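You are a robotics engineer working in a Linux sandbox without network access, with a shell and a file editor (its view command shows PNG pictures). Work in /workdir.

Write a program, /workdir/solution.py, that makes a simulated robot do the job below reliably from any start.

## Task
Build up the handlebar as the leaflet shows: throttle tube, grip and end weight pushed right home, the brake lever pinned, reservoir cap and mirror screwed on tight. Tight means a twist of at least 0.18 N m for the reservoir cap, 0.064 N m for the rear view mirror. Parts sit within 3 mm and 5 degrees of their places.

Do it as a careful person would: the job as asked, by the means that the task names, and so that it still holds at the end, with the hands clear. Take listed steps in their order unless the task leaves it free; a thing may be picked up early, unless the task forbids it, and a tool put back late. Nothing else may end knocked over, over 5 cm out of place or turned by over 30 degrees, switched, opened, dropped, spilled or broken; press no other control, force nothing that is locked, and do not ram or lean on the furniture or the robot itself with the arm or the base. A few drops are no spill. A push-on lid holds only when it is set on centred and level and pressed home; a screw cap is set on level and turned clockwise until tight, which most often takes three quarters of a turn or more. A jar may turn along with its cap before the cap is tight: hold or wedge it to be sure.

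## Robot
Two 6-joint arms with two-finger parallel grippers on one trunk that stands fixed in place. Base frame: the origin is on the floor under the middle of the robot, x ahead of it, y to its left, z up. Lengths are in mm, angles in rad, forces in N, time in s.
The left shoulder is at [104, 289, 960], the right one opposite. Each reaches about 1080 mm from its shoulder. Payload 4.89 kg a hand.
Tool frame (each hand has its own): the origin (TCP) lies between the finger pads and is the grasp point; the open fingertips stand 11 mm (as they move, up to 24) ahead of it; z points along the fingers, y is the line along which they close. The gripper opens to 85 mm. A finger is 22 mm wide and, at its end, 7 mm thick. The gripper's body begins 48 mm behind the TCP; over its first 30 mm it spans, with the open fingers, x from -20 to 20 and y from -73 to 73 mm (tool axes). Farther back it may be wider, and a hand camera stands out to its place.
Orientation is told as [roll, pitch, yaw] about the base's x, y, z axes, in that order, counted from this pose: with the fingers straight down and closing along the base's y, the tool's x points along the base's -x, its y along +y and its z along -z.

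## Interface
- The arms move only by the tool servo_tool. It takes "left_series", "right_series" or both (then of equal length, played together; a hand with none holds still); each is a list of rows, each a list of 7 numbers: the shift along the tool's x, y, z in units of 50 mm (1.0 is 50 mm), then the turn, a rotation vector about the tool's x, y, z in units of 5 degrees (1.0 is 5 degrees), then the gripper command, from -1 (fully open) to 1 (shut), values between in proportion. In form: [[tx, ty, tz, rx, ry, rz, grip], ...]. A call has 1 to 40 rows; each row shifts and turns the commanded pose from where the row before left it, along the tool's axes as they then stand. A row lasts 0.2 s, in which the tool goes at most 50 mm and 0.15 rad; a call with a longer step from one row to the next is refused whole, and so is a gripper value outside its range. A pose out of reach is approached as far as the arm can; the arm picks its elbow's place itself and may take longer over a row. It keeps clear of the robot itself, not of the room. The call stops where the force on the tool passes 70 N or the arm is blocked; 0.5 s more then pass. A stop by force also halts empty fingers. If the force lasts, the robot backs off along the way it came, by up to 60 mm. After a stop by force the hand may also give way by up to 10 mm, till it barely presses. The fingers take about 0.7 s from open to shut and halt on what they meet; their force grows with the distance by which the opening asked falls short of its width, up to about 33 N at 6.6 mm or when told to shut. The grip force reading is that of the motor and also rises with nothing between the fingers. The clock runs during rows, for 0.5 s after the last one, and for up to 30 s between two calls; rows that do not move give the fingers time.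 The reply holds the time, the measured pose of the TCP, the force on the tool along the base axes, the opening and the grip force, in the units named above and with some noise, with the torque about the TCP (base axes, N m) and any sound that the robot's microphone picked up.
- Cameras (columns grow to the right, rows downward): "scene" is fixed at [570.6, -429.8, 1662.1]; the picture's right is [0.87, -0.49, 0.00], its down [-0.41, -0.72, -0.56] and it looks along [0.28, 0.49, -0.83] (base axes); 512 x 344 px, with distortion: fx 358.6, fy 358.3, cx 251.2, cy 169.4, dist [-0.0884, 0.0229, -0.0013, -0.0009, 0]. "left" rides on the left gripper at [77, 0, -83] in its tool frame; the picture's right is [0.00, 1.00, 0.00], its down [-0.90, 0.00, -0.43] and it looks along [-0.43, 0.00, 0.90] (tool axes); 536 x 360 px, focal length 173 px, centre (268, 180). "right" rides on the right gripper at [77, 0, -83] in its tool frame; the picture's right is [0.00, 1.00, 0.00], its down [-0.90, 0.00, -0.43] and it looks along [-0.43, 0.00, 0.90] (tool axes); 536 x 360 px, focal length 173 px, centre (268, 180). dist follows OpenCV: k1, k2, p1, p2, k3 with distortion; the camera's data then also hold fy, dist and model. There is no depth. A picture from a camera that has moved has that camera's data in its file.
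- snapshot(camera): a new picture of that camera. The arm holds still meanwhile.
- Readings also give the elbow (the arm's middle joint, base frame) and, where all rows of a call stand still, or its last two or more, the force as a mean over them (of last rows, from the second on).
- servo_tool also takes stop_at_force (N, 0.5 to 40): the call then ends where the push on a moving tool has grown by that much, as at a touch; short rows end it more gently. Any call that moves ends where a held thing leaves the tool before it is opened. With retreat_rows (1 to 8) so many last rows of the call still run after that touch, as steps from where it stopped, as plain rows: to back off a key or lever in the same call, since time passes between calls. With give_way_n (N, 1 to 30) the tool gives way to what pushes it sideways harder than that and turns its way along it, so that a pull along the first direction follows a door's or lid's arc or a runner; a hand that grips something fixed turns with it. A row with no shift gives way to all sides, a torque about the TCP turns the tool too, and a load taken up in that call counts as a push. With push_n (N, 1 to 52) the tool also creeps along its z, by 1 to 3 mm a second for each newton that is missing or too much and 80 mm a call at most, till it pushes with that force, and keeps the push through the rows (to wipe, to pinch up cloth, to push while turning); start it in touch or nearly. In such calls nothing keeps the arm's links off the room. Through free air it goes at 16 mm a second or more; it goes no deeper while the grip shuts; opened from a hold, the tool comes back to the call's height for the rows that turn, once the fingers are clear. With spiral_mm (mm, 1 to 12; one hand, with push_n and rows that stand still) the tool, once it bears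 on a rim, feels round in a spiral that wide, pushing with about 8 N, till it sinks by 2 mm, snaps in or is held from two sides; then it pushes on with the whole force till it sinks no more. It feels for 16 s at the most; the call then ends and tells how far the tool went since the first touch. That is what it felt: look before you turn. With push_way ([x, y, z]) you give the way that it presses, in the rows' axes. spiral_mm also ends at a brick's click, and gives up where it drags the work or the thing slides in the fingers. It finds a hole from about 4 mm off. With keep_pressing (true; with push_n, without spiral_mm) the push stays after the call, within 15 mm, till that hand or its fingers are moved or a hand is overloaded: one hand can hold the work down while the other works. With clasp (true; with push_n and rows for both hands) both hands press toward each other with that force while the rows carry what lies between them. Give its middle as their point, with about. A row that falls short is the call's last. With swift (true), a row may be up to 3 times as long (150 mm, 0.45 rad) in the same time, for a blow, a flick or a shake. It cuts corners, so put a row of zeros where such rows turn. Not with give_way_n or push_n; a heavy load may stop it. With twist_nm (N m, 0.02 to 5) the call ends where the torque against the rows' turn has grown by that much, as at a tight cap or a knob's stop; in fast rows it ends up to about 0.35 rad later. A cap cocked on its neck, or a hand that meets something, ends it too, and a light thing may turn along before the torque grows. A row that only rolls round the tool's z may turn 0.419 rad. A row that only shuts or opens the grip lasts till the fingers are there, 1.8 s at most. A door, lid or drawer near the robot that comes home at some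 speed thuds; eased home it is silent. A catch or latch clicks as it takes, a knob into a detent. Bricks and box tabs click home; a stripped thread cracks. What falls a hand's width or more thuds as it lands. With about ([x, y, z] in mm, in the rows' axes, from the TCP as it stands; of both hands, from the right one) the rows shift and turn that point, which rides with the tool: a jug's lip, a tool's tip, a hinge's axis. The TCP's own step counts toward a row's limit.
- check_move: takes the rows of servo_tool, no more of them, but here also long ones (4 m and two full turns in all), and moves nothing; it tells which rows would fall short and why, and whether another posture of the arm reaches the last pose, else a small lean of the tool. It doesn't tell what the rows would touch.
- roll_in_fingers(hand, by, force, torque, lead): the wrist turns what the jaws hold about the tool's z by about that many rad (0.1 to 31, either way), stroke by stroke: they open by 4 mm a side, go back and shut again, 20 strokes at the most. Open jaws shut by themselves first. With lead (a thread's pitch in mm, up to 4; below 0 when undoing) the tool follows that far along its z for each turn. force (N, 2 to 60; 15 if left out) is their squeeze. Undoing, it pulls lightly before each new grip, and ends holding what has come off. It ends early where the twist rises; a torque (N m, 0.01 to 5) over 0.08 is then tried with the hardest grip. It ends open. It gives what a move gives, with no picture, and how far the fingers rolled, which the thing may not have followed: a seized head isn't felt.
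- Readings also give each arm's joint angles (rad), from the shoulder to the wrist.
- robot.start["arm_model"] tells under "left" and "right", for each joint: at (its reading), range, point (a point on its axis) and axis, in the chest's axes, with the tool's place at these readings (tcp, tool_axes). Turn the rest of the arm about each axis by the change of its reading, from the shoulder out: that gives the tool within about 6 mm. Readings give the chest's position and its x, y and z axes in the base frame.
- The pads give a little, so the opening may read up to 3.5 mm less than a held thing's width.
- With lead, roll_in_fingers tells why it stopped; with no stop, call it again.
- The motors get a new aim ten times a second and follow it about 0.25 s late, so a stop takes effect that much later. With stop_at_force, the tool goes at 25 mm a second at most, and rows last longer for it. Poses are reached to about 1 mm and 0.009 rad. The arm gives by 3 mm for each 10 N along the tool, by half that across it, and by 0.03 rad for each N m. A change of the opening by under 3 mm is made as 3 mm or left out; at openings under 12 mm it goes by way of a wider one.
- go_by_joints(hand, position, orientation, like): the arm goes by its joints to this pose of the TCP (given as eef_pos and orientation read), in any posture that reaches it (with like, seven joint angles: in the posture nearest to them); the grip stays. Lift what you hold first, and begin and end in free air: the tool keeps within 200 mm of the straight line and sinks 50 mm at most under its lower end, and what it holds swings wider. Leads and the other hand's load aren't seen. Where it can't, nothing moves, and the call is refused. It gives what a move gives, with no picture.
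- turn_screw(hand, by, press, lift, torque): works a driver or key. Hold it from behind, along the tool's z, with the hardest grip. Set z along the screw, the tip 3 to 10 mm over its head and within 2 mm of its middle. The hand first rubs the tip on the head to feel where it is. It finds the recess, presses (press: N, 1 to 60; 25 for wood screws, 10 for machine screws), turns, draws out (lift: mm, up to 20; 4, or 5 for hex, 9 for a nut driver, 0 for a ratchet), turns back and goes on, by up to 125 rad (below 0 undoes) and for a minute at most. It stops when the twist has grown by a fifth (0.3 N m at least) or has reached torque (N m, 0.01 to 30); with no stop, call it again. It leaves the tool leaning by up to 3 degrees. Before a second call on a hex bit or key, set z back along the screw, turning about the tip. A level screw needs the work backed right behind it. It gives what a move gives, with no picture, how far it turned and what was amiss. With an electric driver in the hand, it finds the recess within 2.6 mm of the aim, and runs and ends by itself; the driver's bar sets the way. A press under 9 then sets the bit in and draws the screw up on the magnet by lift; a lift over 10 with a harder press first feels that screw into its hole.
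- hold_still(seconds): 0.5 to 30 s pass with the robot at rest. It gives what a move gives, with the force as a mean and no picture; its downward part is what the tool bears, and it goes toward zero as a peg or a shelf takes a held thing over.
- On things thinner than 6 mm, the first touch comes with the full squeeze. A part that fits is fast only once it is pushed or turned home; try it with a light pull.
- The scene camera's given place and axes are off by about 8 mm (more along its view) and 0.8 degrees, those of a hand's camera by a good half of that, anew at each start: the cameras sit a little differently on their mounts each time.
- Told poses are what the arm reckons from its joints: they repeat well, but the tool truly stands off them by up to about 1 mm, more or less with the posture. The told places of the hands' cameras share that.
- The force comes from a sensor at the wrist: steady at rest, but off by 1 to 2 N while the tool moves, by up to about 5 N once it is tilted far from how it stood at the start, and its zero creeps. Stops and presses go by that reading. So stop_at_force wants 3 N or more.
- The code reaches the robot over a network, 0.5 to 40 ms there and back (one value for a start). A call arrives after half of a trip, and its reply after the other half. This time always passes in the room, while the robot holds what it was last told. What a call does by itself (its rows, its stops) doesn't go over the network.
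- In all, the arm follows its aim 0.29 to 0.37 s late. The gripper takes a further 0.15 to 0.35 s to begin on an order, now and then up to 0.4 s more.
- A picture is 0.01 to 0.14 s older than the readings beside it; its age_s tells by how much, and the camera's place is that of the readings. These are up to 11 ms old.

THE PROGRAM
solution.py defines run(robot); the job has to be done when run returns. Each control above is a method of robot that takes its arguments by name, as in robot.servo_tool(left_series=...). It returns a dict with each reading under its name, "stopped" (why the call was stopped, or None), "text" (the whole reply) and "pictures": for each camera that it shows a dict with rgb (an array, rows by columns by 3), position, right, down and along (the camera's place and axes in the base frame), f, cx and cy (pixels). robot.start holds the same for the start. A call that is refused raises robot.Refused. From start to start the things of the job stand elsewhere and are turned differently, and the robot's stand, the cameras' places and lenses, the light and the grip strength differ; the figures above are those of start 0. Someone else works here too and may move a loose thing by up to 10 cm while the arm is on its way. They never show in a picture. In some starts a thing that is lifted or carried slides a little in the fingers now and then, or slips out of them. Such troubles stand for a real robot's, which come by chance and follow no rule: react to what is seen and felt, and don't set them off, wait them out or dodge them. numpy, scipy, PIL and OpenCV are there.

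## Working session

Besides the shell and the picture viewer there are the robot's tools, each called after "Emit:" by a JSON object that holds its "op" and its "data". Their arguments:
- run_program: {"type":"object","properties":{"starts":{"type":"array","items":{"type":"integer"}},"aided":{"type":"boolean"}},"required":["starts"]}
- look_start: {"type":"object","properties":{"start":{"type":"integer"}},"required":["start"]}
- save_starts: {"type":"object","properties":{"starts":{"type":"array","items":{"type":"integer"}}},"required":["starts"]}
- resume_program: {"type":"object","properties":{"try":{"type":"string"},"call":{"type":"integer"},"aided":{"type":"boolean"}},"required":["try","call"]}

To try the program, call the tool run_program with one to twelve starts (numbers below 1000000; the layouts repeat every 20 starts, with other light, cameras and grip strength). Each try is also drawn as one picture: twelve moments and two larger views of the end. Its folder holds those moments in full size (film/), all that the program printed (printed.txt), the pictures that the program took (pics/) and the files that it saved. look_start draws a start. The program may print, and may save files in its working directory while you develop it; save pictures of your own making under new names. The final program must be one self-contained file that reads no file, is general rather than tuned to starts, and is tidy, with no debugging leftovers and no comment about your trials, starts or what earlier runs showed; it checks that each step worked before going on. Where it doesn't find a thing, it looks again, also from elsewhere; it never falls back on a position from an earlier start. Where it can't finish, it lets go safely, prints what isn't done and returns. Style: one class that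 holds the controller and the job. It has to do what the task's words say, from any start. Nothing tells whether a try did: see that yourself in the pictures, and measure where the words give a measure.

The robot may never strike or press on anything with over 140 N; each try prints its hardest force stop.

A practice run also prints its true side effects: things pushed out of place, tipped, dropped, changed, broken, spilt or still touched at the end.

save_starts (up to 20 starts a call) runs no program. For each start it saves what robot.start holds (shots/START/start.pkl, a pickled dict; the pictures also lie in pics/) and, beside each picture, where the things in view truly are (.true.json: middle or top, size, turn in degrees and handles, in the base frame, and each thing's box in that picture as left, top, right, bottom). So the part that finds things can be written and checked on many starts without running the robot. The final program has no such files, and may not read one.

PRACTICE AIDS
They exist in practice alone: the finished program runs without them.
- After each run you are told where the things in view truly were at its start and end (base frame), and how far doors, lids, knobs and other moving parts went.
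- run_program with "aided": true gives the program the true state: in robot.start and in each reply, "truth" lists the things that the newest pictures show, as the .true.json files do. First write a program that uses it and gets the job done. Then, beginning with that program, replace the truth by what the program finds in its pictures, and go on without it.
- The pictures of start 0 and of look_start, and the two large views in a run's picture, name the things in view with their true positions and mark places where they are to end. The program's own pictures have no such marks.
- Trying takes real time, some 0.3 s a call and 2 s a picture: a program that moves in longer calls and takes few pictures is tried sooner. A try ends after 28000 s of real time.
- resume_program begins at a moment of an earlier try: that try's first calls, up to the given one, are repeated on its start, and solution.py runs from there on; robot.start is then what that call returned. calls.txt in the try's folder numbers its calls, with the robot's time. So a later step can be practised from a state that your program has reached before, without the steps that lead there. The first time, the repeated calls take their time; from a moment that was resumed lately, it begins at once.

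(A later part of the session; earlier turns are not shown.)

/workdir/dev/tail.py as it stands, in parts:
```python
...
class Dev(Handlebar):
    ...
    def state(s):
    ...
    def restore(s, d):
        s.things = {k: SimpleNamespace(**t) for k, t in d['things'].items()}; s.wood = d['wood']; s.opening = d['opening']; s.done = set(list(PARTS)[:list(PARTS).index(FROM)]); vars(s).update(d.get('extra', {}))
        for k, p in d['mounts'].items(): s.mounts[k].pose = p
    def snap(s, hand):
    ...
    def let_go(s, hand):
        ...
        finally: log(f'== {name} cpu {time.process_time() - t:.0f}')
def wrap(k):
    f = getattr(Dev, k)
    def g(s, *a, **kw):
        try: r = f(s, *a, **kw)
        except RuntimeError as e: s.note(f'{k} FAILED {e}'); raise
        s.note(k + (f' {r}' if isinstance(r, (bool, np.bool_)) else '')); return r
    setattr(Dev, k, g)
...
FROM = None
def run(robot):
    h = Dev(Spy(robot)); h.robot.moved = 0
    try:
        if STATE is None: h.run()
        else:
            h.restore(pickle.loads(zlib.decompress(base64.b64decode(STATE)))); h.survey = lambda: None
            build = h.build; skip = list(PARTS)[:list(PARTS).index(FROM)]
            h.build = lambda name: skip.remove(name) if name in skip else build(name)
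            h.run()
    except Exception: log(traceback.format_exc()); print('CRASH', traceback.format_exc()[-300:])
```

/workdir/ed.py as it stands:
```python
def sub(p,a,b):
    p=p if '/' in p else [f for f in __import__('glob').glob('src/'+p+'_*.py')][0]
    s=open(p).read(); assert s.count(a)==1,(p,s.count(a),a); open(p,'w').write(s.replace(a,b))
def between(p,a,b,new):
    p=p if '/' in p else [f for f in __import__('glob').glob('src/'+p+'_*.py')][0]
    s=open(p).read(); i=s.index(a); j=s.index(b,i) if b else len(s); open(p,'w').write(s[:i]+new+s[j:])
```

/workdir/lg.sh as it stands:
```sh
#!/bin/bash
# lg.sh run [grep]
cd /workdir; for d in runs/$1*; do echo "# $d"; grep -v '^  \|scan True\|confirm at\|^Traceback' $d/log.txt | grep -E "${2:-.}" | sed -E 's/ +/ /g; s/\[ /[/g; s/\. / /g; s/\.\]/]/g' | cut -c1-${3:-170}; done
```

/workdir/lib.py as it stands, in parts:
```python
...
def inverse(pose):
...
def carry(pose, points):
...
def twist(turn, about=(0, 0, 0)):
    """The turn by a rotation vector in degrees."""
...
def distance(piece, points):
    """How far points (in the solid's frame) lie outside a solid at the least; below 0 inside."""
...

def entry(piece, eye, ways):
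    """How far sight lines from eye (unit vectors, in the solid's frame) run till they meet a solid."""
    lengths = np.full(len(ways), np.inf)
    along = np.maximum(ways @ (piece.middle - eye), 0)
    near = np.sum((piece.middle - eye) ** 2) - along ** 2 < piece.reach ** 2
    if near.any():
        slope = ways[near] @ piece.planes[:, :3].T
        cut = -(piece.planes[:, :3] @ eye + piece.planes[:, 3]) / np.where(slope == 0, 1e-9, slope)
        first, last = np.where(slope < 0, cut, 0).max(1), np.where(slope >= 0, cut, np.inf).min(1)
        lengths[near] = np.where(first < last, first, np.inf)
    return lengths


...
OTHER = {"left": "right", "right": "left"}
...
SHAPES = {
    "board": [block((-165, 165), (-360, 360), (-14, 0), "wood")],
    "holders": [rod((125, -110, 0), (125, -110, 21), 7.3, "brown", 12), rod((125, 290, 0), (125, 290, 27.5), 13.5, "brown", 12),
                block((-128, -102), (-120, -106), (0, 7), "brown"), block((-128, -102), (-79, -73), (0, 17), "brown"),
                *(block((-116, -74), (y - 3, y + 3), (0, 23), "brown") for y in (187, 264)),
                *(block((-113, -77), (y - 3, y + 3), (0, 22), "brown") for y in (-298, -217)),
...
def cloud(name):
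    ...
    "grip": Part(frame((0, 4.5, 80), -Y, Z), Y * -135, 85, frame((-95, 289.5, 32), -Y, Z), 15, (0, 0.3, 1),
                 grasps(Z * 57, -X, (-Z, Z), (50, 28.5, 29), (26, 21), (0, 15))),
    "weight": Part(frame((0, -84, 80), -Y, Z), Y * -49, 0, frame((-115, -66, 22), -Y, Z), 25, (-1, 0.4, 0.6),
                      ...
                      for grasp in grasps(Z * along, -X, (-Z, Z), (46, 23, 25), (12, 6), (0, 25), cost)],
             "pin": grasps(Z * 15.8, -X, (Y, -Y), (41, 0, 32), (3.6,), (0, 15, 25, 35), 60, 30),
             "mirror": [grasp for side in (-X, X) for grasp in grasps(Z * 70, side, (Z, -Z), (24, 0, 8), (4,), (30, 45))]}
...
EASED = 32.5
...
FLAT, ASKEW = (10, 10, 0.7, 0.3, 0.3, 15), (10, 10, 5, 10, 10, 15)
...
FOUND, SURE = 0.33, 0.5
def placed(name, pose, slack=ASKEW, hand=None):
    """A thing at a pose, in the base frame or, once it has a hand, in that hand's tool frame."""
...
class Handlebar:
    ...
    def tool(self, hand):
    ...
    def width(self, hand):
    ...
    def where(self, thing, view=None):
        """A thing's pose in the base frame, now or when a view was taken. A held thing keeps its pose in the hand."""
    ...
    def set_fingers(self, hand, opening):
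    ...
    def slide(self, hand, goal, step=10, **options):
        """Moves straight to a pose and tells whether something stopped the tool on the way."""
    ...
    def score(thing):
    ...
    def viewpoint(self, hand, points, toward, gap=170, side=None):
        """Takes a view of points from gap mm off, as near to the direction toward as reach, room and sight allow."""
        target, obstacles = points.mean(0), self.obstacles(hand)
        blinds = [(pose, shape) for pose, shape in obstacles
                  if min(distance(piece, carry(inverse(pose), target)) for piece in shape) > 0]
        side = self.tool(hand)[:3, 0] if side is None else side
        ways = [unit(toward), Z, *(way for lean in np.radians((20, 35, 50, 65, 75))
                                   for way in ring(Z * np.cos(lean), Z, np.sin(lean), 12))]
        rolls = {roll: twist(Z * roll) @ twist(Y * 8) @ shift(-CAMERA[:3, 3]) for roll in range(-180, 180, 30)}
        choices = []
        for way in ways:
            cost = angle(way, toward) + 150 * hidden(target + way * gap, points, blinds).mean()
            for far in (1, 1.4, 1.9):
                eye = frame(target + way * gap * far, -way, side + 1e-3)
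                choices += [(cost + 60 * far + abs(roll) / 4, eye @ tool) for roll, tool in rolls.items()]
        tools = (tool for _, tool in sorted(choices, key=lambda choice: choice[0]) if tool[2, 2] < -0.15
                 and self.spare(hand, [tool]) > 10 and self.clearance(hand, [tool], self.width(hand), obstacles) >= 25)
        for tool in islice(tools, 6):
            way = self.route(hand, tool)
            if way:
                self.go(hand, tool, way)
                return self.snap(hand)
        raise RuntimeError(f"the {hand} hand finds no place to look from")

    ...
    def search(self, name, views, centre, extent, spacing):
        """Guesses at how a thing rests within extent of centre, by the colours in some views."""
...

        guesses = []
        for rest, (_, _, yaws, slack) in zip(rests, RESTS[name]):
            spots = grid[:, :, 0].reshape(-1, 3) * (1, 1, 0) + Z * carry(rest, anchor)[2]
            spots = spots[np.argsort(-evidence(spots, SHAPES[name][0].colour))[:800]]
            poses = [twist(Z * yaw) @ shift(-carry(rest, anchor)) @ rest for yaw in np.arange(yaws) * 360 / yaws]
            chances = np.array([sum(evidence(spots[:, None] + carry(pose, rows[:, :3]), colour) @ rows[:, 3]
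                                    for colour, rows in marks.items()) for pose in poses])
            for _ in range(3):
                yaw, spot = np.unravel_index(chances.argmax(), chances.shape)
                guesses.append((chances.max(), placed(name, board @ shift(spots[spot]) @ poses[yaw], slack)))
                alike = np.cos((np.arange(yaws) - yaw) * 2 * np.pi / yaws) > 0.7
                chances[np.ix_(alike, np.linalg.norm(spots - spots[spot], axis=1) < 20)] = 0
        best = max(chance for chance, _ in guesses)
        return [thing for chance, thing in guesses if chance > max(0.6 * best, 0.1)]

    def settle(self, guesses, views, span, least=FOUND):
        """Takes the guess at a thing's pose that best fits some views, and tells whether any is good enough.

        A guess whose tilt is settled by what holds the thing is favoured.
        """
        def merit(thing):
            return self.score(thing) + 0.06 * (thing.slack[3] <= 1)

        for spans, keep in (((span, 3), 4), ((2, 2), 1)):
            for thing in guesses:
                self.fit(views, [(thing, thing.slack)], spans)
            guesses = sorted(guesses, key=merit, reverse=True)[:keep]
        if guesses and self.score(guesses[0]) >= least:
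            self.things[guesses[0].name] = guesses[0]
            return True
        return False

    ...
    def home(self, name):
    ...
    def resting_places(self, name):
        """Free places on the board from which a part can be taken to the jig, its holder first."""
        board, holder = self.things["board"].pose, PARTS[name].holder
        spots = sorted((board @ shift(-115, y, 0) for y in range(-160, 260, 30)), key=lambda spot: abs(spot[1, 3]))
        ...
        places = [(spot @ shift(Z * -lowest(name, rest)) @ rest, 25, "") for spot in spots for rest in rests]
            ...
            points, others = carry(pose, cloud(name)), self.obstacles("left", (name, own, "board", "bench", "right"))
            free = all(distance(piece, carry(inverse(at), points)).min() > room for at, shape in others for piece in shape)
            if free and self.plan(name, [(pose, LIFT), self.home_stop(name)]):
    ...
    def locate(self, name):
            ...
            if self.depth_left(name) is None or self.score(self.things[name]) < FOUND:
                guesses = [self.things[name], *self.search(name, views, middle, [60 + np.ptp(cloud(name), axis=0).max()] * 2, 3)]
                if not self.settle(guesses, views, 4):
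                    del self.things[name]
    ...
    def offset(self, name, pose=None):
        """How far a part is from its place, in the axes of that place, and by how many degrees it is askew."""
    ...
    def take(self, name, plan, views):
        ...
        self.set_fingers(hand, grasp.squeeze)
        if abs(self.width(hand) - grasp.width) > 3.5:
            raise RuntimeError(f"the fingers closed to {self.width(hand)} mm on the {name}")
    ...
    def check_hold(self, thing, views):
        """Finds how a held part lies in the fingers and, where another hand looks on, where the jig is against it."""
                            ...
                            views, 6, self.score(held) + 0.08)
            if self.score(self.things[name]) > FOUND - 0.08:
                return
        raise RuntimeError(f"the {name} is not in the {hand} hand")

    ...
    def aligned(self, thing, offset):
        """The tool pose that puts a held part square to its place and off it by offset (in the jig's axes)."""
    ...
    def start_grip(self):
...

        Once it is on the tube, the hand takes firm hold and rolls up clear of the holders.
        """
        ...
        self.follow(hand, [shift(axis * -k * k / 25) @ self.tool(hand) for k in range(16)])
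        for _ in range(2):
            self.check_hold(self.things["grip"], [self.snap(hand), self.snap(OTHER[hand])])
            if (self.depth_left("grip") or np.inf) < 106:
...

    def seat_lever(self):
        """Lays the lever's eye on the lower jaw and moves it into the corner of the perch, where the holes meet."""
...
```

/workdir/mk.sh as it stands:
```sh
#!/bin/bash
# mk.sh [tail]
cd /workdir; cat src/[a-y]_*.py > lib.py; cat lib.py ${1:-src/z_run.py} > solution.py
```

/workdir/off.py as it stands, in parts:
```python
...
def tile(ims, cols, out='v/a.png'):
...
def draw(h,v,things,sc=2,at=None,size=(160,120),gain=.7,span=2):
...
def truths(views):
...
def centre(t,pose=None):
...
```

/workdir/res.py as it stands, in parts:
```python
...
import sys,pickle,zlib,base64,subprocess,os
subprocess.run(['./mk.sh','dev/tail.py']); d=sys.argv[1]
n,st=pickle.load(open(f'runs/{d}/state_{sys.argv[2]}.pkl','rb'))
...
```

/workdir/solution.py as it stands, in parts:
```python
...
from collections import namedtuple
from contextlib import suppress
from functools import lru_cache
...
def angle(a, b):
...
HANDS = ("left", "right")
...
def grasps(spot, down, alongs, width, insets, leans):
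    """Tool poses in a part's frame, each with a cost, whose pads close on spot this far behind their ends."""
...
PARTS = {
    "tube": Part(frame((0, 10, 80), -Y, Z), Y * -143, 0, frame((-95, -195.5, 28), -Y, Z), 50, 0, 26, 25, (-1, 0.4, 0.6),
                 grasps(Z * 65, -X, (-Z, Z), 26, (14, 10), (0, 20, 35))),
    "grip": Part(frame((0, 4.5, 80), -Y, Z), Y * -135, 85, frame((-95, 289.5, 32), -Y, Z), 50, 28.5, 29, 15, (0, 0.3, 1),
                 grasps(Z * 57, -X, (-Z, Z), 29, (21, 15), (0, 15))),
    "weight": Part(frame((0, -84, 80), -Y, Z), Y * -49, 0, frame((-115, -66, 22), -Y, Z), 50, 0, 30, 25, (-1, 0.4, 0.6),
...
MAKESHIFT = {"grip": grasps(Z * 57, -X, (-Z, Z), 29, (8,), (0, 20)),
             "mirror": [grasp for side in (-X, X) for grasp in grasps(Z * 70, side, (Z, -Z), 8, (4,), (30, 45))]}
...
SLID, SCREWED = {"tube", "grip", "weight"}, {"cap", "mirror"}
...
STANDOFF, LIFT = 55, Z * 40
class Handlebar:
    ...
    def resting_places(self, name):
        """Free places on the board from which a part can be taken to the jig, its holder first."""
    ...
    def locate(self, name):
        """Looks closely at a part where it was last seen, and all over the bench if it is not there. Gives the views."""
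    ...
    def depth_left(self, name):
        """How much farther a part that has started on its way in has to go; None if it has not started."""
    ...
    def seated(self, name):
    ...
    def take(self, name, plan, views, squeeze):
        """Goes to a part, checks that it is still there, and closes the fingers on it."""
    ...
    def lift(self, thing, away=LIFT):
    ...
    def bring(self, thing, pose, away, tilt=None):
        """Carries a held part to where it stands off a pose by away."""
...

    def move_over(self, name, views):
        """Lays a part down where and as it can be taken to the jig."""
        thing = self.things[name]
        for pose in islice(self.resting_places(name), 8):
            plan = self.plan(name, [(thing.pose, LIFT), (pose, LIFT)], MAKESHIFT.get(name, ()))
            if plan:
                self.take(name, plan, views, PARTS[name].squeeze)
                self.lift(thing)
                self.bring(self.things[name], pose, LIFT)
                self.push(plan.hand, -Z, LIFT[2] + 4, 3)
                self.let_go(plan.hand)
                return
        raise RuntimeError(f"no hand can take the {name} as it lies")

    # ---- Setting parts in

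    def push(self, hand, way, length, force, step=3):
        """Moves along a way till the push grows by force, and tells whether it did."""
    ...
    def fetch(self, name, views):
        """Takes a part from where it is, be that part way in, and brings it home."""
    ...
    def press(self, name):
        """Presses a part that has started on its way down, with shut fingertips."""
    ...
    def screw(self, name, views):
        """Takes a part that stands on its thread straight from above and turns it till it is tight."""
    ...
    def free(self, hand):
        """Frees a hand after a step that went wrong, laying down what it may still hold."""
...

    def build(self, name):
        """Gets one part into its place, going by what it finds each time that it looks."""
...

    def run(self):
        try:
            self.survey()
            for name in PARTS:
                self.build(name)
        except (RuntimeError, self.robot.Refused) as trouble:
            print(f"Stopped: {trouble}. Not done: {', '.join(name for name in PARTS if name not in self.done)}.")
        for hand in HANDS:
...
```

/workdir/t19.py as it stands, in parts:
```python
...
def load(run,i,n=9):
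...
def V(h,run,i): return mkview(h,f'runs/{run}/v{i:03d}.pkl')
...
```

```bash
cd /workdir && cat > /tmp/e.py <<'EOF'
from ed import *
sub('c','''"pin": grasps(Z * 15.8, -X, (Y, -Y), (41, 0, 32), (3.6,), (0, 15, 25, 35), 60, 30),''','''"pin": grasps(Z * 26, -X, (Z, -Z), (17, 0, 13), (2.4,), (0, 15, 25, 35), 50, 30)
             + grasps(Z * 15.8, -X, (Y, -Y), (41, 0, 32), (3.6,), (0, 15, 25, 30), 60, 30)
             + grasps(Z * 11, -X, (Z, -Z), (15, 0, 6), (2.4,), (15, 25, 32), 80, 30),''')
between('g','    def move_over','    # ---- Setting parts in','''    def move_over(self, name, views):
        """Lays a part down where and as it can be taken to the jig."""
        thing, options = self.things[name], PARTS[name].grasps + MAKESHIFT.get(name, [])
        places = islice(self.resting_places(name), 6) if self.plan(name, [(thing.pose, LIFT)], options) else []
        for pose in places:
            plan = self.plan(name, [(thing.pose, LIFT), (pose, LIFT)], options)
            if plan:
                self.take(name, plan, views)
                self.lift(thing)
                self.bring(self.things[name], pose, LIFT)
                self.push(plan.hand, -Z, LIFT[2] + 4, 3)
                self.let_go(plan.hand)
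                return
        raise RuntimeError(f"no hand can take the {name} as it lies")

''')
between('g','    def build(self','    def run(self','''    @contextmanager
    def attempt(self):
        try:
            yield
        except (RuntimeError, self.robot.Refused) as trouble:
            print(f"Trying anew: {trouble}.")
            for hand in HANDS:
                self.free(hand)

    def lay_pin_ready(self):
        """A pin that lies behind the bar is moved to a handy place before the lever is in the way."""
        with self.attempt():
            if "pin" not in self.things or angle(self.things["pin"].pose[:3, 2], Z) > 20:
                self.move_over("pin", self.locate("pin"))

    def build(self, name):
        """Gets one part into its place, going by what it finds each time that it looks."""
        pressed = False
        for _ in range(10):
            with self.attempt():
                views = self.locate(name)
                started = self.depth_left(name) is not None
                if started and name in SCREWED - self.tight:
                    self.screw(name, views)
                elif self.seated(name):
                    self.done.add(name)
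                    return
                elif started and name in ("pin", "diaphragm", "plate") and not pressed:
                    pressed = True
                    self.press(name)
                else:
                    pressed = False
                    self.fetch(name, views)
        raise RuntimeError(f"the {name} is not in its place")

''')
sub('g','''            for name in PARTS:
                self.build(name)''','''            for name in PARTS:
                if name == "lever":
                    self.lay_pin_ready()
                self.build(name)''')
sub('a','import suppress','import contextmanager, suppress')
sub('dev/tail.py',"def wrap(k):","""    def lay_pin_ready(s):
        if FROM in list(PARTS)[3:]: return
        s.cur = 'pin'; pickle.dump((s.robot.moved, s.state()), open('state_lay.pkl', 'wb')); super().lay_pin_ready()
def wrap(k):""")
sub('dev/tail.py',"s.done = set(list(PARTS)[:list(PARTS).index(FROM)])","s.done = set(BEFORE())")
sub('dev/tail.py',"skip = list(PARTS)[:list(PARTS).index(FROM)]","skip = BEFORE()")
sub('dev/tail.py',"def run(robot):","def BEFORE(): return list(PARTS)[:list(PARTS).index(FROM.replace('lay', 'lever'))]\ndef run(robot):")
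EOF
PYTHONPATH=. python3 /tmp/e.py; (timeout 550 python3 t24.py 0 > /tmp/a.txt 2>&1 & sleep 2; timeout 550 python3 t24.py 1 > /tmp/b.txt 2>&1; wait; grep -E '^1[2-6]' /tmp/a.txt; cat /tmp/b.txt); ./mk.sh dev/tail.py; python3 -m pyflakes solution.py 2>/dev/null | head
```

```text
12 [ 146. -133.    6.] -30.0 [-0.97 -0.24] ['r15w6', 'r15w6'] 2s
13 [163. -57.   6.] -30.0 [-1.  0.] ['r15w13', 'r15w13'] 2s
14 [146. -33.   6.] -30.0 [0.98 0.21] ['r25w13', 'r15w6'] 2s
15 [ 160. -133.    6.] -30.0 [ 0.85 -0.53] ['r25w13', 'r25w13'] 1s
16 [109. -27.   6.] -80.0 [0.77 0.64] ['r15w13', 'NONE'] 8s
mc [208. -30.  -8.] -30.0 [-0.16 -0.99] ['NONE', 'NONE'] 2s
ok 31
```

Emit:
{"op": "run_program", "data": {"starts": [3,12], "aided": true}}

```text
start 3: the program ran to its end; ended at 1131 s after 469 calls; force stops 0; side effects: none; picture: runs/046_start3/film.png
truly, at the start (base frame, mm): throttle tube middle [709.0, -288.0, 782.0], turned -33.0 degrees; rubber grip middle [709.0, 200.0, 786.0], turned -122.0 degrees; bar end weight middle [689.0, -126.0, 776.0], turned -92.0 degrees; brake lever middle [911.0, -265.0, 770.0], turned -90.0 degrees; rubber diaphragm middle [633.0, 224.0, 756.0], turned -3.0 degrees; diaphragm plate middle [812.0, 353.0, 745.0], turned 56.0 degrees; reservoir cap middle [835.0, 207.0, 763.0], turned 39.0 degrees; rear view mirror middle [929.0, 265.0, 835.0], turned -90.0 degrees; handlebar middle [819.0, -4.0, 812.0], turned -90.0 degrees
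truly, at the end (base frame, mm): rubber grip middle [806.0, -87.0, 833.0], turned 1.0 degrees; bar end weight middle [806.0, -146.0, 833.0], turned 91.0 degrees; brake lever middle [856.0, -51.0, 832.0], turned -90.0 degrees; pivot pin middle [844.0, 19.0, 839.0], turned 178.0 degrees; reservoir cap middle [848.0, 79.0, 871.0], turned 28.0 degrees; rear view mirror middle [804.0, 48.0, 937.0], turned -89.0 degrees
Trying anew: no hand can take the plate as it lies.

start 12: the program ran to its end; ended at 1201 s after 492 calls; force stops 0; side effects: none; picture: runs/046_start12/film.png
truly, at the start (base frame, mm): throttle tube middle [709.0, -288.0, 782.0], turned -33.0 degrees; rubber grip middle [709.0, 200.0, 786.0], turned -122.0 degrees; bar end weight middle [689.0, -126.0, 776.0], turned -92.0 degrees; brake lever middle [911.0, -265.0, 770.0], turned -90.0 degrees; pivot pin middle [950.0, -163.0, 760.0], turned -166.0 degrees; rubber diaphragm middle [785.0, 346.0, 748.0], turned 13.0 degrees; diaphragm plate middle [886.0, 343.0, 748.0], turned 7.0 degrees; reservoir cap middle [869.0, 195.0, 763.0], turned -90.0 degrees; rear view mirror middle [929.0, 265.0, 835.0], turned -90.0 degrees; handlebar board middle [804.0, -30.0, 761.0], turned -90.0 degrees; handlebar middle [819.0, -4.0, 812.0], turned -90.0 degrees
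truly, at the end (base frame, mm): rubber grip middle [804.0, -86.0, 833.0], turned 0.0 degrees; bar end weight middle [804.0, -145.0, 833.0], turned 90.0 degrees; brake lever middle [854.0, -50.0, 832.0], turned -91.0 degrees; pivot pin middle [844.0, 20.0, 839.0], turned -137.0 degrees; reservoir cap middle [848.0, 80.0, 871.0], turned -147.0 degrees; rear view mirror middle [804.0, 49.0, 937.0], turned -90.0 degrees
Trying anew: the diaphragm is not in the left hand.
```

```bash
cd /workdir; ./lg.sh 046_start3 'grip|weight|pin|diaph|plate|STOP|MISS' 140 | grep -v 'let_go\|free\|take at\|move_over at' | cut -d' ' -f2- | head -70
```

```text
runs/046_start3
v27 171s] grip locate at [-94.4 230.8 32.5] tilt 90 s.57/141,.66/143,.62/121 ERR [-0.4 0.2 0.1] tilt 90
v31 188s] grip check_hold at [-94.9 231.1 73.5] tilt 89 s.57/129 l w28.7 F[-0.3 0.2 -0.8] ERR [-0.9 0.6 2.1] tilt 90
v33 204s] grip check_hold off [0.9 0.7 133.9] 0.9 s.36/131,.48/111 l w28.7 F[-1.5 -0.1 0.1] ERR [-2.8 -0.6 -0.1] tilt 90
v33 206s] grip line_up off [-0.3 0.3 135.8] 0.5 s.36/131,.48/111 l w28.7 F[-1.4 -0.1 -0.2]
v35 213s] grip check_hold off [0.7 -0.2 114.1] 14.7 s.25/123,.65/125 l w33.2 F[-2 -2.8 -1.1] ERR [-1.1 -0.1 0.6] tilt 94
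v37 216s] grip check_hold off [0.8 -0.3 111 ] 11.2 s.25/123,.71/136 l w34.0 F[-3 -0.2 0.7] ERR [-1.2 0.4 0.6] tilt 93
STOP left stopped in row 11 (left hand): the held thing left the tool; the commanded pose is now the measured one | []
v37 222s] grip start_grip False off [-1 -1.2 101.8] 0.6 s.25/123,.71/136 l w32.0 F[-1.2 -0.8 1 ]
MISS left [-3.2 1.5 1.6] 12
v39 227s] grip check_hold off [-0.4 -1 137.9] 7.5 s.21/152,.59/132 l w34.0 F[-9.7 5.7 0.8] ERR [-0.2 1 0.1] tilt 92
v41 231s] grip check_hold off [-1.2 -1.8 137.2] 0.3 s.24/148,.62/131 l w34.0 F[-2 0 0.2] ERR [-0.8 -0.5 -0.1] tilt 89
v43 236s] grip check_hold off [0.2 -0.2 134.8] 0.4 s.19/146,.65/137 l w34.0 F[-1.5 -0.3 0.2] ERR [-1 -0.4 -0.1] tilt 89
v43 238s] grip line_up off [-0.2 0.5 135.1] 0.0 s.19/146,.65/137 l w34.0 F[-1.4 -0.1 0.3]
v45 244s] grip check_hold off [-0.3 -0.6 107.7] 0.6 s.17/128,.71/154 l w34.0 F[-1.6 -0.5 0.4] ERR [-0.3 2.1 0.9] tilt 89
v47 248s] grip check_hold off [0.1 -0.3 99.9] 0.1 s.17/131,.70/158 l w34.0 F[-1.5 -0.6 -0.4] ERR [-1 2.4 0.3] tilt 90
v47 253s] grip start_grip True off [0.4 -0.2 100.1] 0.1 s.17/131,.70/158 l w34.0 F[-1.2 0 -1.1]
v47 260s] grip push False off [0.6 -0.6 7 ] 0.1 s.17/131,.70/158 l w34.0 F[-1.7 -2.7 -3.2]
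v47 263s] grip push True off [0.5 -0.9 0.9] 0.1 s.17/131,.70/158 l w34.0 F[-2.5 -1.9 -4.6]
v50 282s] grip locate off [-1.4 -0.4 1.1] 0.1 s.79/140,.84/127,.73/109 ERR [-1 1.9 0.4] tilt 90
grip cpu 20
v53 295s] weight locate at [-114.6 -95 22.9] tilt 90 s.76/95,.74/100,.69/84 ERR [-0.6 0.4 0.5] tilt 90
v56 309s] weight take off [-58.5 117.4 -18.7] 1.1 s.67/93,.75/101,.66/84,.81/100,.82/130,.80/141 r w29.6 F[-1 -0.2 -0.7]
v57 311s] weight check_hold off [-18.7 117.2 -18.7] 1.2 s.72/130 r w29.6 F[-0.7 -0.3 -2.1] ERR [-0.5 -0 0.9] tilt 90
v59 320s] weight check_hold off [-0.9 0.5 48.1] 0.6 s.70/140,.69/57 r w29.6 F[-1 -0.2 -1.5] ERR [-1 0.2 1 ] tilt 91
v59 322s] weight line_up off [-0.2 -0.6 49.4] 0.2 s.70/140,.69/57 r w29.6 F[-0.6 -0.5 -1.6]
v59 326s] weight push False off [-0.3 -0.1 4.5] 0.2 s.70/140,.69/57 r w29.6 F[-0.9 -0.1 -0.1]
v59 326s] weight feed True off [-0.3 -0.1 4.5] 0.2 s.70/140,.69/57 r w29.6 F[-0.9 -0.1 -0.1]
v59 328s] weight push True off [-0.3 -0.2 0.1] 0.1 s.70/140,.69/57 r w29.6 F[-0.6 -2.2 -1.3]
v62 346s] weight locate off [0.1 -0.8 0.9] 1.6 s.82/47,.86/47,.84/61 ERR [-0.3 0.6 0.8] tilt 92
weight cpu 9
v65 362s] pin locate at [156.1 -139.4 6.6] tilt 90 s.55/51,.35/51,.62/40 ERR [-0.8 1.1 -0.8] tilt 90
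v69 388s] pin check_hold at [154.9 -140.7 46.8] tilt 89 s.58/38 r w12.8 F[-0.8 -0.9 -1 ] ERR [-2 -0.3 -0.7] tilt 90
v69 400s] pin push True at [-114.5 5.7 7.4] tilt 90 s.58/38 r w12.8 F[-0.2 1 0.7]
v84 478s] pin locate at [-115.5 5 6.8] tilt 89 s.69/49,.62/51,.79/42 ERR [-0.5 1.4 0.4] tilt 90
v88 500s] pin check_hold off [-156.1 -29.8 -23.3] 89.6 s.62/30 r w12.8 F[-0.7 -1.8 -1.9] ERR [-0.5 1.3 0.7] tilt 90
v90 513s] pin check_hold off [-0.2 1.8 32.1] 0.5 s.17/29,.82/30 r w12.8 F[-0.2 -1.2 -1.5] ERR [-0.2 -0.4 -0.1] tilt 1
v90 516s] pin line_up off [-0.1 0.3 31.5] 0.3 s.17/29,.82/30 r w12.8 F[-0.4 -1.4 -1.5]
v90 519s] pin push True off [0.6 -0.3 10.1] 0.3 s.17/29,.82/30 r w12.8 F[0.3 -1.4 0 ]
v90 519s] pin feed True off [0.6 -0.3 10.1] 0.3 s.17/29,.82/30 r w12.8 F[0.3 -1.4 0 ]
v93 534s] pin locate off [0.4 -0.3 -0.3] 0.3 s.65/26,.79/23,.78/25 ERR [-0.4 0.1 -0.5] tilt 0
pin cpu 20
v96 551s] diaphragm locate at [-170.7 254.5 2 ] tilt 52 s.64/72,.70/61,.69/62 ERR [-0.7 -0.1 -0.4] tilt 52
v100 574s] diaphragm check_hold at [-170.8 254.8 42.9] tilt 52 s.53/70 l w13.6 F[-1.6 0.5 0.1] ERR [-0.8 -0.8 0.5] tilt 52
v102 584s] diaphragm check_hold off [0.4 0.2 25.3] 0.2 s.33/77,.51/30 l w13.6 F[-1.1 0.6 0.5] ERR [-0.6 -0.3 0.5] tilt 1
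v102 587s] diaphragm line_up off [0.5 0.2 27.1] 0.2 s.33/77,.51/30 l w13.6 F[-1.3 0.6 0.2]
v102 590s] diaphragm push False off [-0.3 -0.1 0.6] 0.1 s.33/77,.51/30 l w13.9 F[-2.3 1.3 7.4]
v102 590s] diaphragm feed True off [-0.3 -0.1 0.6] 0.1 s.33/77,.51/30 l w13.9 F[-2.3 1.3 7.4]
STOP left stopped in row 3 (left hand): the held thing left the tool; the commanded pose is now the measured one | []
v105 606s] diaphragm locate off [0.2 0.2 -0 ] 0.4 s.78/48,.55/60,.59/26 ERR [-0.4 -0.7 0.1] tilt 0
diaphragm cpu 13
v108 617s] plate locate at [8.9 382.6 -1.4] tilt 180 s.69/70,.71/68,.46/67 ERR [-0.1 -1 7.1] tilt 0
v108 617s] plate move_over FAILED no hand can take the plate as it lies at [8.9 382.6 -1.4] tilt 180 s.69/70,.71/68,.46/67 ERR [-0.1 -1
v111 630s] plate locate at [8.7 383 -8.7] tilt 0 s.67/66,.71/66,.52/68 ERR [-0.2 -0.6 -0.1] tilt 0
v115 648s] plate check_hold at [8.6 382.9 32.2] tilt 0 s.75/71 l w38.1 F[-1 0.5 0.5] ERR [-0.4 -0.6 -0.2] tilt 0
v117 657s] plate check_hold off [-1.7 0.4 25.1] 0.9 s.86/72,.75/19 l w38.1 F[-0.7 0.7 0.5] ERR [-0.6 -0.2 0.7] tilt 0
v117 659s] plate line_up off [-0 -0.2 25.3] 0.3 s.86/72,.75/19 l w38.1 F[-1.1 0.9 0.5]
v117 661s] plate push True off [0.3 -0.2 3.2] 0.4 s.86/72,.75/19 l w38.1 F[-1 0.5 1.7]
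v117 661s] plate feed True off [0.3 -0.2 3.2] 0.4 s.86/72,.75/19 l w38.1 F[-1 0.5 1.7]
v120 677s] plate locate off [0.8 -0.2 -0.5] 0.9 s.75/61,.69/68,.63/56 ERR [-0.9 -0.2 -0.2] tilt 0
plate cpu 13
MISS left [-3.7 -0.2 0.4] 6
```

View /workdir/runs/046_start3/film.png

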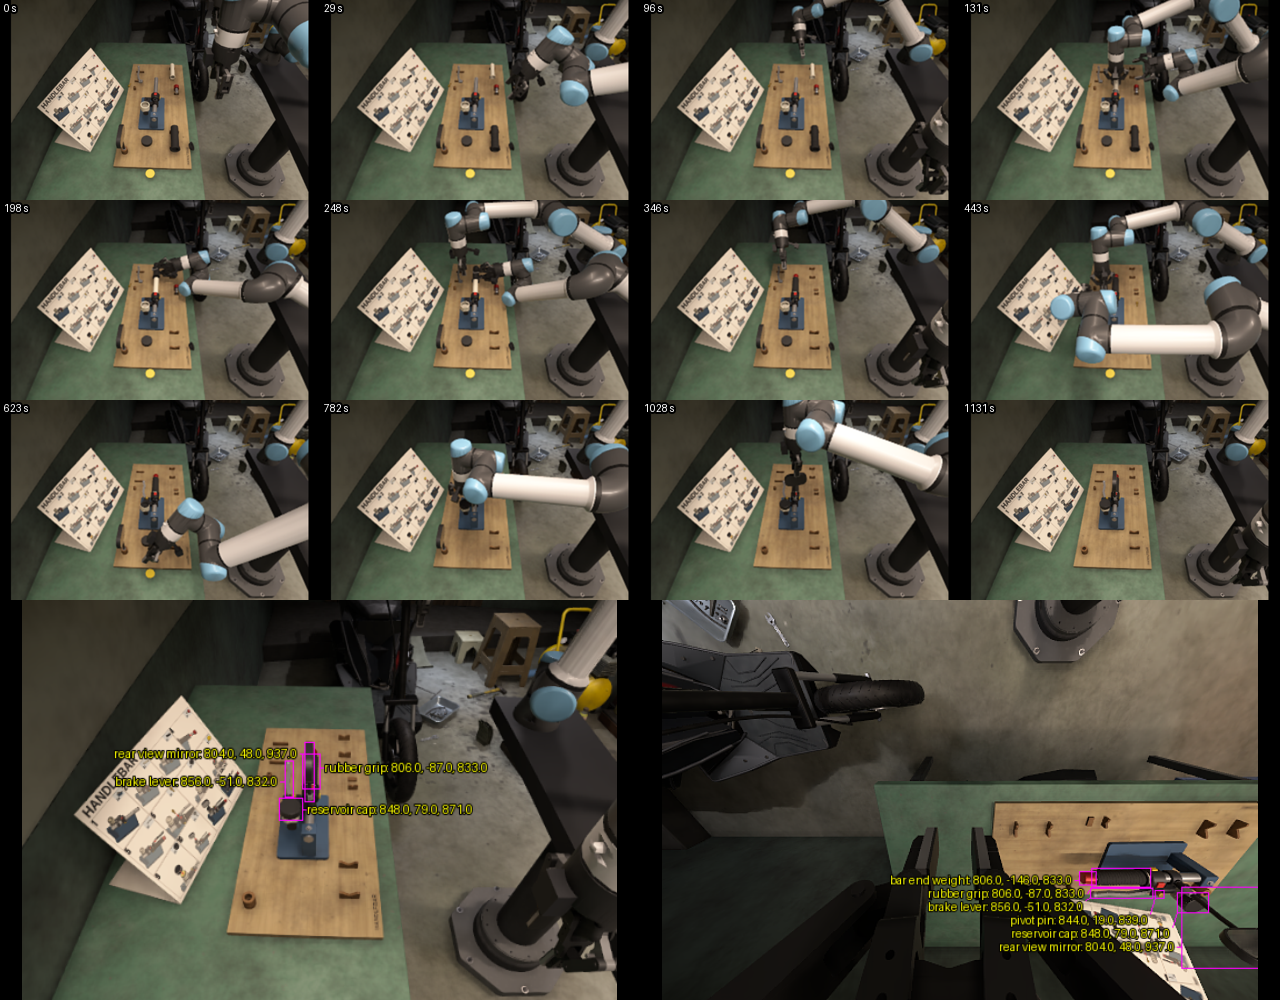

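```bash
cd /workdir && ./lg.sh 046_start12 ' grip |STOP|MISS|FAILED|diaph|pin (feed|locate)|lever (seat|locate)' 140 | grep -v 'let_go\|free\|take at\|move_over at' | cut -d' ' -f2- | head -50; cat > t23.py <<'EOF'
exec(open('t19.py').read()); ims=[]
for run,i in (('046_start3',33),('046_start3',35),('046_start3',37)):
    h,v=load(run,i); a=V(h,run,i-1); at=carry(h.things['jig'].pose,(0,-140,80))
    ims+=[draw(h,a,[],2,at,(200,130)),draw(h,v,[],2,at,(200,130))]
tile([ims[k] for k in (0,2,4,1,3,5)],3)
EOF
python3 t23.py
```

```text
runs/046_start12
v27 166s] grip locate at [-95.1 230.9 32.7] tilt 90 s.67/142,.78/142,.70/119 ERR [-0.2 0.9 -0.1] tilt 90
v31 183s] grip check_hold at [-95.3 231.6 73.1] tilt 89 s.68/120 l w28.9 F[0 -0.2 -0.5] ERR [-0.4 0.6 2.3] tilt 90
MISS right [1.9 -1.8 1.9] 18
v33 199s] grip check_hold off [0.7 1.8 135.2] 0.7 s.53/119,.46/107 l w28.9 F[2.4 0.1 3.5] ERR [-1.4 0.2 0.2] tilt 90
v33 202s] grip line_up off [0.2 0.2 135 ] 0.3 s.53/119,.46/107 l w28.9 F[1.8 0.3 3.6]
v35 208s] grip check_hold off [1.1 0.7 113.4] 9.8 s.45/115,.66/105 l w33.3 F[2.2 -0.9 2.8] ERR [-0.7 0.2 -0.4] tilt 93
v37 213s] grip check_hold off [0.5 0.2 101.4] 1.1 s.37/114,.66/130 l w32.8 F[2.8 0.2 3.5] ERR [-0.4 2.3 -0.4] tilt 90
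v37 218s] grip start_grip True off [0.6 0.6 101 ] 1.0 s.37/114,.66/130 l w34.3 F[1.7 -0.1 2.8]
v37 226s] grip push False off [0.5 0.6 4.6] 0.8 s.37/114,.66/130 l w34.3 F[0.3 -0.3 3 ]
v37 228s] grip push True off [0.3 0.5 1.3] 0.8 s.37/114,.66/130 l w34.3 F[1.5 -1.7 3.4]
MISS left [-2 -1.4 -2 ] 17
v40 245s] grip locate off [-1.2 -0.3 0.9] 0.1 s.76/135,.82/124,.75/105 ERR [0.1 0.7 -0 ] tilt 90
grip cpu 13
v55 316s] pin locate at [148.6 -132.7 6.4] tilt 89 s.62/49,.69/49,.61/47 ERR [0.5 0.3 -1.4] tilt 90
v62 370s] lever locate at [107.1 -235.4 16.6] tilt 0 s.71/162,.58/170,.68/163 ERR [-0 -0.3 -0.2] tilt 0
v68 408s] lever seat_lever True off [-0.3 -0 -0.6] 0.2 s.59/115,.63/56 r w10.9 F[1.8 -0.7 0 ]
v71 423s] lever locate off [-0.1 -0.1 0.6] 2.0 s.56/133,.67/151,.60/148 ERR [-0.5 -0.1 0.5] tilt 2
v74 436s] pin locate at [-115.1 3.9 7 ] tilt 88 s.75/51,.67/46,.77/37 ERR [-0.2 -0 0.2] tilt 90
v80 475s] pin feed True off [-0.2 -0.1 9.1] 0.2 s.09/23,.68/32 r w12.7 F[2 -0.8 -0.4]
v83 491s] pin locate off [0.7 -0.1 -0.7] 0.1 s.75/26,.70/22,.83/26 ERR [-0.6 0.3 -0.9] tilt 0
v86 504s] diaphragm locate at [-19.5 377.1 -5 ] tilt 1 s.56/67,.67/70,.39/68 ERR [-0.6 1.1 0.2] tilt 9
v90 529s] diaphragm check_hold at [-20.2 375.4 -2.3] tilt 10 s.66/55 l w12.7 F[0.6 -0.8 -0.3] ERR [-1.3 -1.6 2.9] tilt 9
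v92 540s] diaphragm check_hold off [-6.8 1 7.1] 30.9 s.47/37,.11/29 l w12.7 F[0.4 -0.5 0.5] ERR [58.8 -266.1 125.1] tilt 9
v94 546s] diaphragm check_hold FAILED the diaphragm is not in the left hand off [-10.1 1.5 9.6] 34.7 s.24/45,.11/31 l w12.7 F[1.4 -0.5 
v94 546s] diaphragm line_up FAILED the diaphragm is not in the left hand off [-10.1 1.5 9.6] 34.7 s.24/45,.11/31 l w12.7 F[1.4 -0.5 2.5
v94 570s] diaphragm push False at [-115.1 19.9 -12.3] tilt 0 s.24/45,.11/31 l w12.7 F[3.6 0.7 3.7]
v104 622s] diaphragm locate at [-19.8 376.8 -5.6] tilt 10 s.81/59,.67/65,.60/81 ERR [-0.9 -0.2 -0.4] tilt 9
v108 645s] diaphragm check_hold at [-20.1 375.4 33.6] tilt 8 s.81/74 l w14.0 F[0.6 -0.5 -0.3] ERR [-1.1 -0.5 2.8] tilt 6
v110 656s] diaphragm check_hold off [1.1 0.8 25.4] 0.6 s.43/47,.63/26 l w14.0 F[0 -0.6 -0.8] ERR [-0.6 0.5 0.5] tilt 3
v110 658s] diaphragm line_up off [0.4 0.2 27.2] 0.2 s.43/47,.63/26 l w14.0 F[-0.2 -0.9 -0.8]
v110 661s] diaphragm push False off [0.7 -0.7 0.2] 0.2 s.43/47,.63/26 l w14.0 F[-0.3 -0.6 5.2]
v110 661s] diaphragm feed True off [0.7 -0.7 0.2] 0.2 s.43/47,.63/26 l w14.0 F[-0.3 -0.6 5.2]
v113 679s] diaphragm locate off [0.8 0.5 -0 ] 0.4 s.67/46,.64/60,.63/27 ERR [-0.2 1 -0.1] tilt 0
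diaphragm cpu 43
MISS left [-1.9 -1.8 -1.5] 14
```

View /workdir/v/a.png

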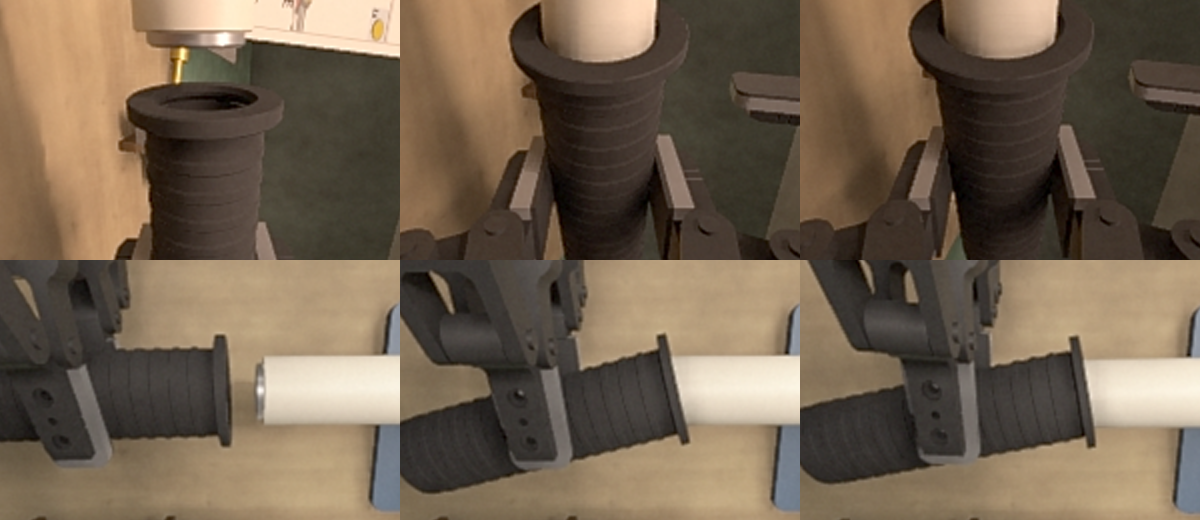

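```bash
cd /workdir && grep -E 'diaphragm (confirm|take)' runs/046_start12/log.txt | sed -E 's/ +/ /g' | cut -c1-150; cat > t23.py <<'EOF'
exec(open('t19.py').read()); ims=[]
for i in (84,89,90,102,107,108):
    h,v=load('046_start12',i); t=h.things['diaphragm']; ims.append(draw(h,v,[t] if i not in (84,102) else [],3,carry(h.where(t),t.middle),(130,90)))
tile(ims,3)
EOF
python3 t23.py
```

```text
[235 v87 517s] diaphragm confirm at [-19.6 377.1 -5.1] tilt 1 s.60/68,.65/70,.37/70,.65/53 ERR [-0.6 1.1 0.1] tilt 9
[237 v88 519s] diaphragm confirm at [-19.6 377.1 -5. ] tilt 1 s.60/68,.65/70,.38/70,.64/52,.58/59 ERR [-0.6 1.1 0.2] tilt 9
[239 v89 521s] diaphragm confirm at [-19.6 377.2 -4.9] tilt 2 s.58/67,.65/70,.40/70,.64/52,.59/59,.62/48 ERR [-0.7 0.2 0.3] tilt 9
[240 v89 527s] diaphragm take at [-19.7 377.2 -4.9] tilt 2 s.58/67,.65/70,.40/70,.64/52,.59/59,.62/48 l w14.0 F[0.1 0.2 3.6]
[286 v105 633s] diaphragm confirm at [-19.8 376.8 -5.5] tilt 9 s.80/57,.69/66,.59/83,.67/52 ERR [-0.9 -0.2 -0.3] tilt 9
[288 v106 636s] diaphragm confirm at [-19.8 376.8 -5.4] tilt 9 s.79/57,.68/66,.58/83,.67/52,.61/59 ERR [-0.9 -0.2 -0.2] tilt 9
[290 v107 637s] diaphragm confirm at [-19.8 376.8 -5.4] tilt 9 s.79/58,.68/66,.58/83,.68/52,.61/59,.63/56 ERR [-0.9 -0.2 -0.2] tilt 9
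[291 v107 643s] diaphragm take at [-19.1 376.6 -5.3] tilt 9 s.79/58,.68/66,.58/83,.68/52,.61/59,.63/56 l w14.0 F[0.6 0.4 2.4]
```

View /workdir/v/a.png

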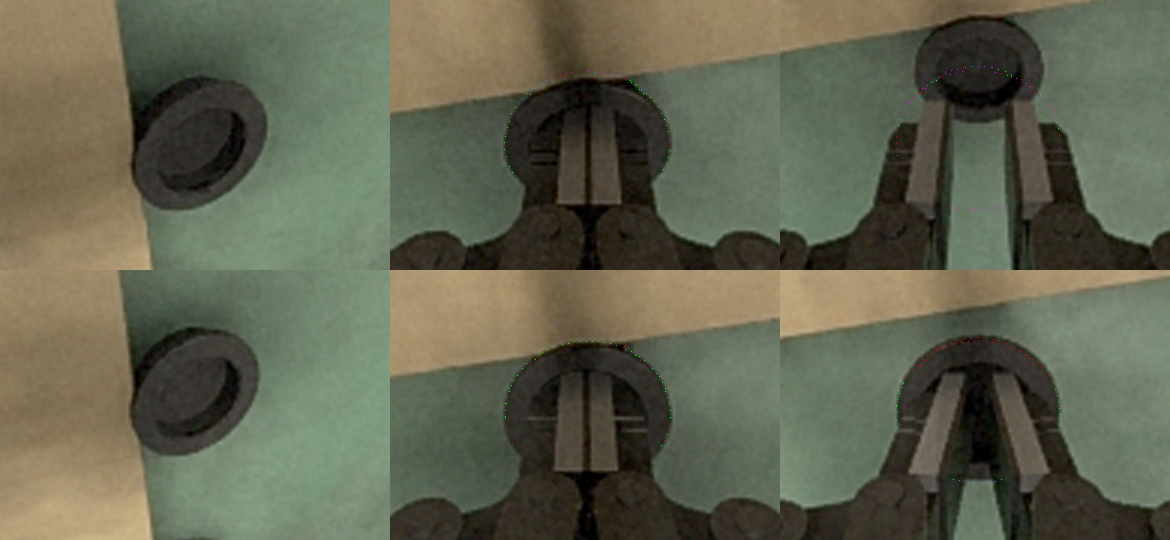

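```bash
cd /workdir && cat > /tmp/e.py <<'EOF'
from ed import *
sub('a','def entry(piece','''def gap_to(pose, shape, points):
    """The least distance of some points from a shape at a pose."""
    local = carry(inverse(pose), points)
    return min(distance(piece, local).min() for piece in shape)


def entry(piece''')
sub('e','''                  if min(distance(piece, carry(inverse(pose), target)) for piece in shape) > 0]''','''                  if gap_to(pose, shape, target) > 0]''')
sub('e','''blinds = [(pose, shape) for pose, shape in obstacles
                  if''','''blinds = [(pose, shape) for pose, shape in obstacles if''')
sub('f','''all(distance(piece, carry(inverse(at), points)).min() > room for at, shape in others for piece in shape)''','''all(gap_to(at, shape, points) > room for at, shape in others)''')
sub('e','''    def settle(self''','''    def borne(self, thing):
        """Whether a thing would lie on something, neither hanging in the air nor sunk into the board or the bench."""
        points = carry(thing.pose, cloud(thing.name))
        gaps = {name: gap_to(self.where(other), SHAPES[name], points) for name, other in self.things.items()
                if name != thing.name}
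        return min(gaps.values()) < 2.5 and min(gaps["board"], gaps["bench"]) > -2.5

    def settle(self''')
sub('e','''        A guess whose tilt is settled by what holds the thing is favoured.''','''        A guess is favoured where something bears the thing, and more where that settles its tilt.''')
sub('e','''+ 0.06 * (thing.slack[3] <= 1)''','''+ 0.06 * (thing.slack[3] <= 1) + 0.12 * (thing.hand is None and self.borne(thing))''')
sub('g','''                guesses = [self.things[name], *self.search(name, views, middle, [60 + np.ptp(cloud(name), axis=0).max()] * 2, 3)]
''','''                extent = 60 + np.ptp(cloud(name), axis=0).max()
                guesses = [self.things[name], placed(name, self.things[name].pose),
                           *self.search(name, views, middle, (extent, extent), 3)]
''')
sub('g','''            if self.score(self.things[name]) > FOUND - 0.08:
                return
''','''            held = self.things[name]
            if self.score(held) > FOUND - 0.08:
                if gap_to(held.pose, SHAPES[name], pads + np.mgrid[-11:12:2, :1, -38:1:2].reshape(3, -1).T) < 1:
                    return
                held.pose, held.hand, held.slack = self.where(held), None, ASKEW
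''')
sub('g','''        if abs(self.width(hand) - grasp.width) > 3.5:''','''        if not -3.5 < self.width(hand) - grasp.width < (6.5 if name == "grip" else 3.5):''')
between('g','        for _ in range(2):\n            self.check_hold(self.things["grip"]','    def seat_lever','''        for _ in range(3):
            self.check_hold(self.things["grip"], [self.snap(hand), self.snap(OTHER[hand])])
            if self.offset("grip")[0][2] < 106 and self.offset("grip")[1] < 5:
                break
            self.slide(hand, self.aligned(self.things["grip"], Y * -100), 1.5, stop_at_force=5)
        self.set_fingers(hand, self.grasp[hand].squeeze)
        if self.width(hand) < EASED - 1.5:
            return False
        self.set_fingers(hand, 0)
        self.slide(hand, twist(axis * -15, self.home("grip")[:3, 3]) @ self.tool(hand), 6)
        return True

''')
sub('g','''        Once it is on the tube, the hand takes firm hold and rolls up clear of the holders.''','''        Once the tube is in it, it no longer gives; the hand then takes firm hold and rolls up clear of the holders.''')
sub('c','(26, 21), (0, 15)','(28, 22), (0, 15)')
EOF
PYTHONPATH=. python3 /tmp/e.py; ./mk.sh dev/tail.py; cat > t23.py <<'EOF'
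exec(open('t19.py').read())
for run,name,i in (('046_start12','diaphragm',84),('046_start3','plate',106)):
    h,v=load(run,i); vs=[v,V(h,run,i+1),V(h,run,i+2)]; h.close_views=lambda p:vs; t0=time.time(); h.locate(name); t=h.things[name]; T=truths(vs)[name]
    print(name,centre(t)-T['centre'],angle(t.pose[:3,2],Z),T['tilt'],t.scores,time.time()-t0)
EOF
python3 t23.py
```

```text
diaphragm [-0.61  0.72 -0.02] 8.950966321116528 9 [0.78 0.66 0.55] 1.8336207866668701
plate [ 0.01 -0.86 -0.5 ] 0.4299528210292271 0 [0.69 0.71 0.46] 1.6854190826416016
```

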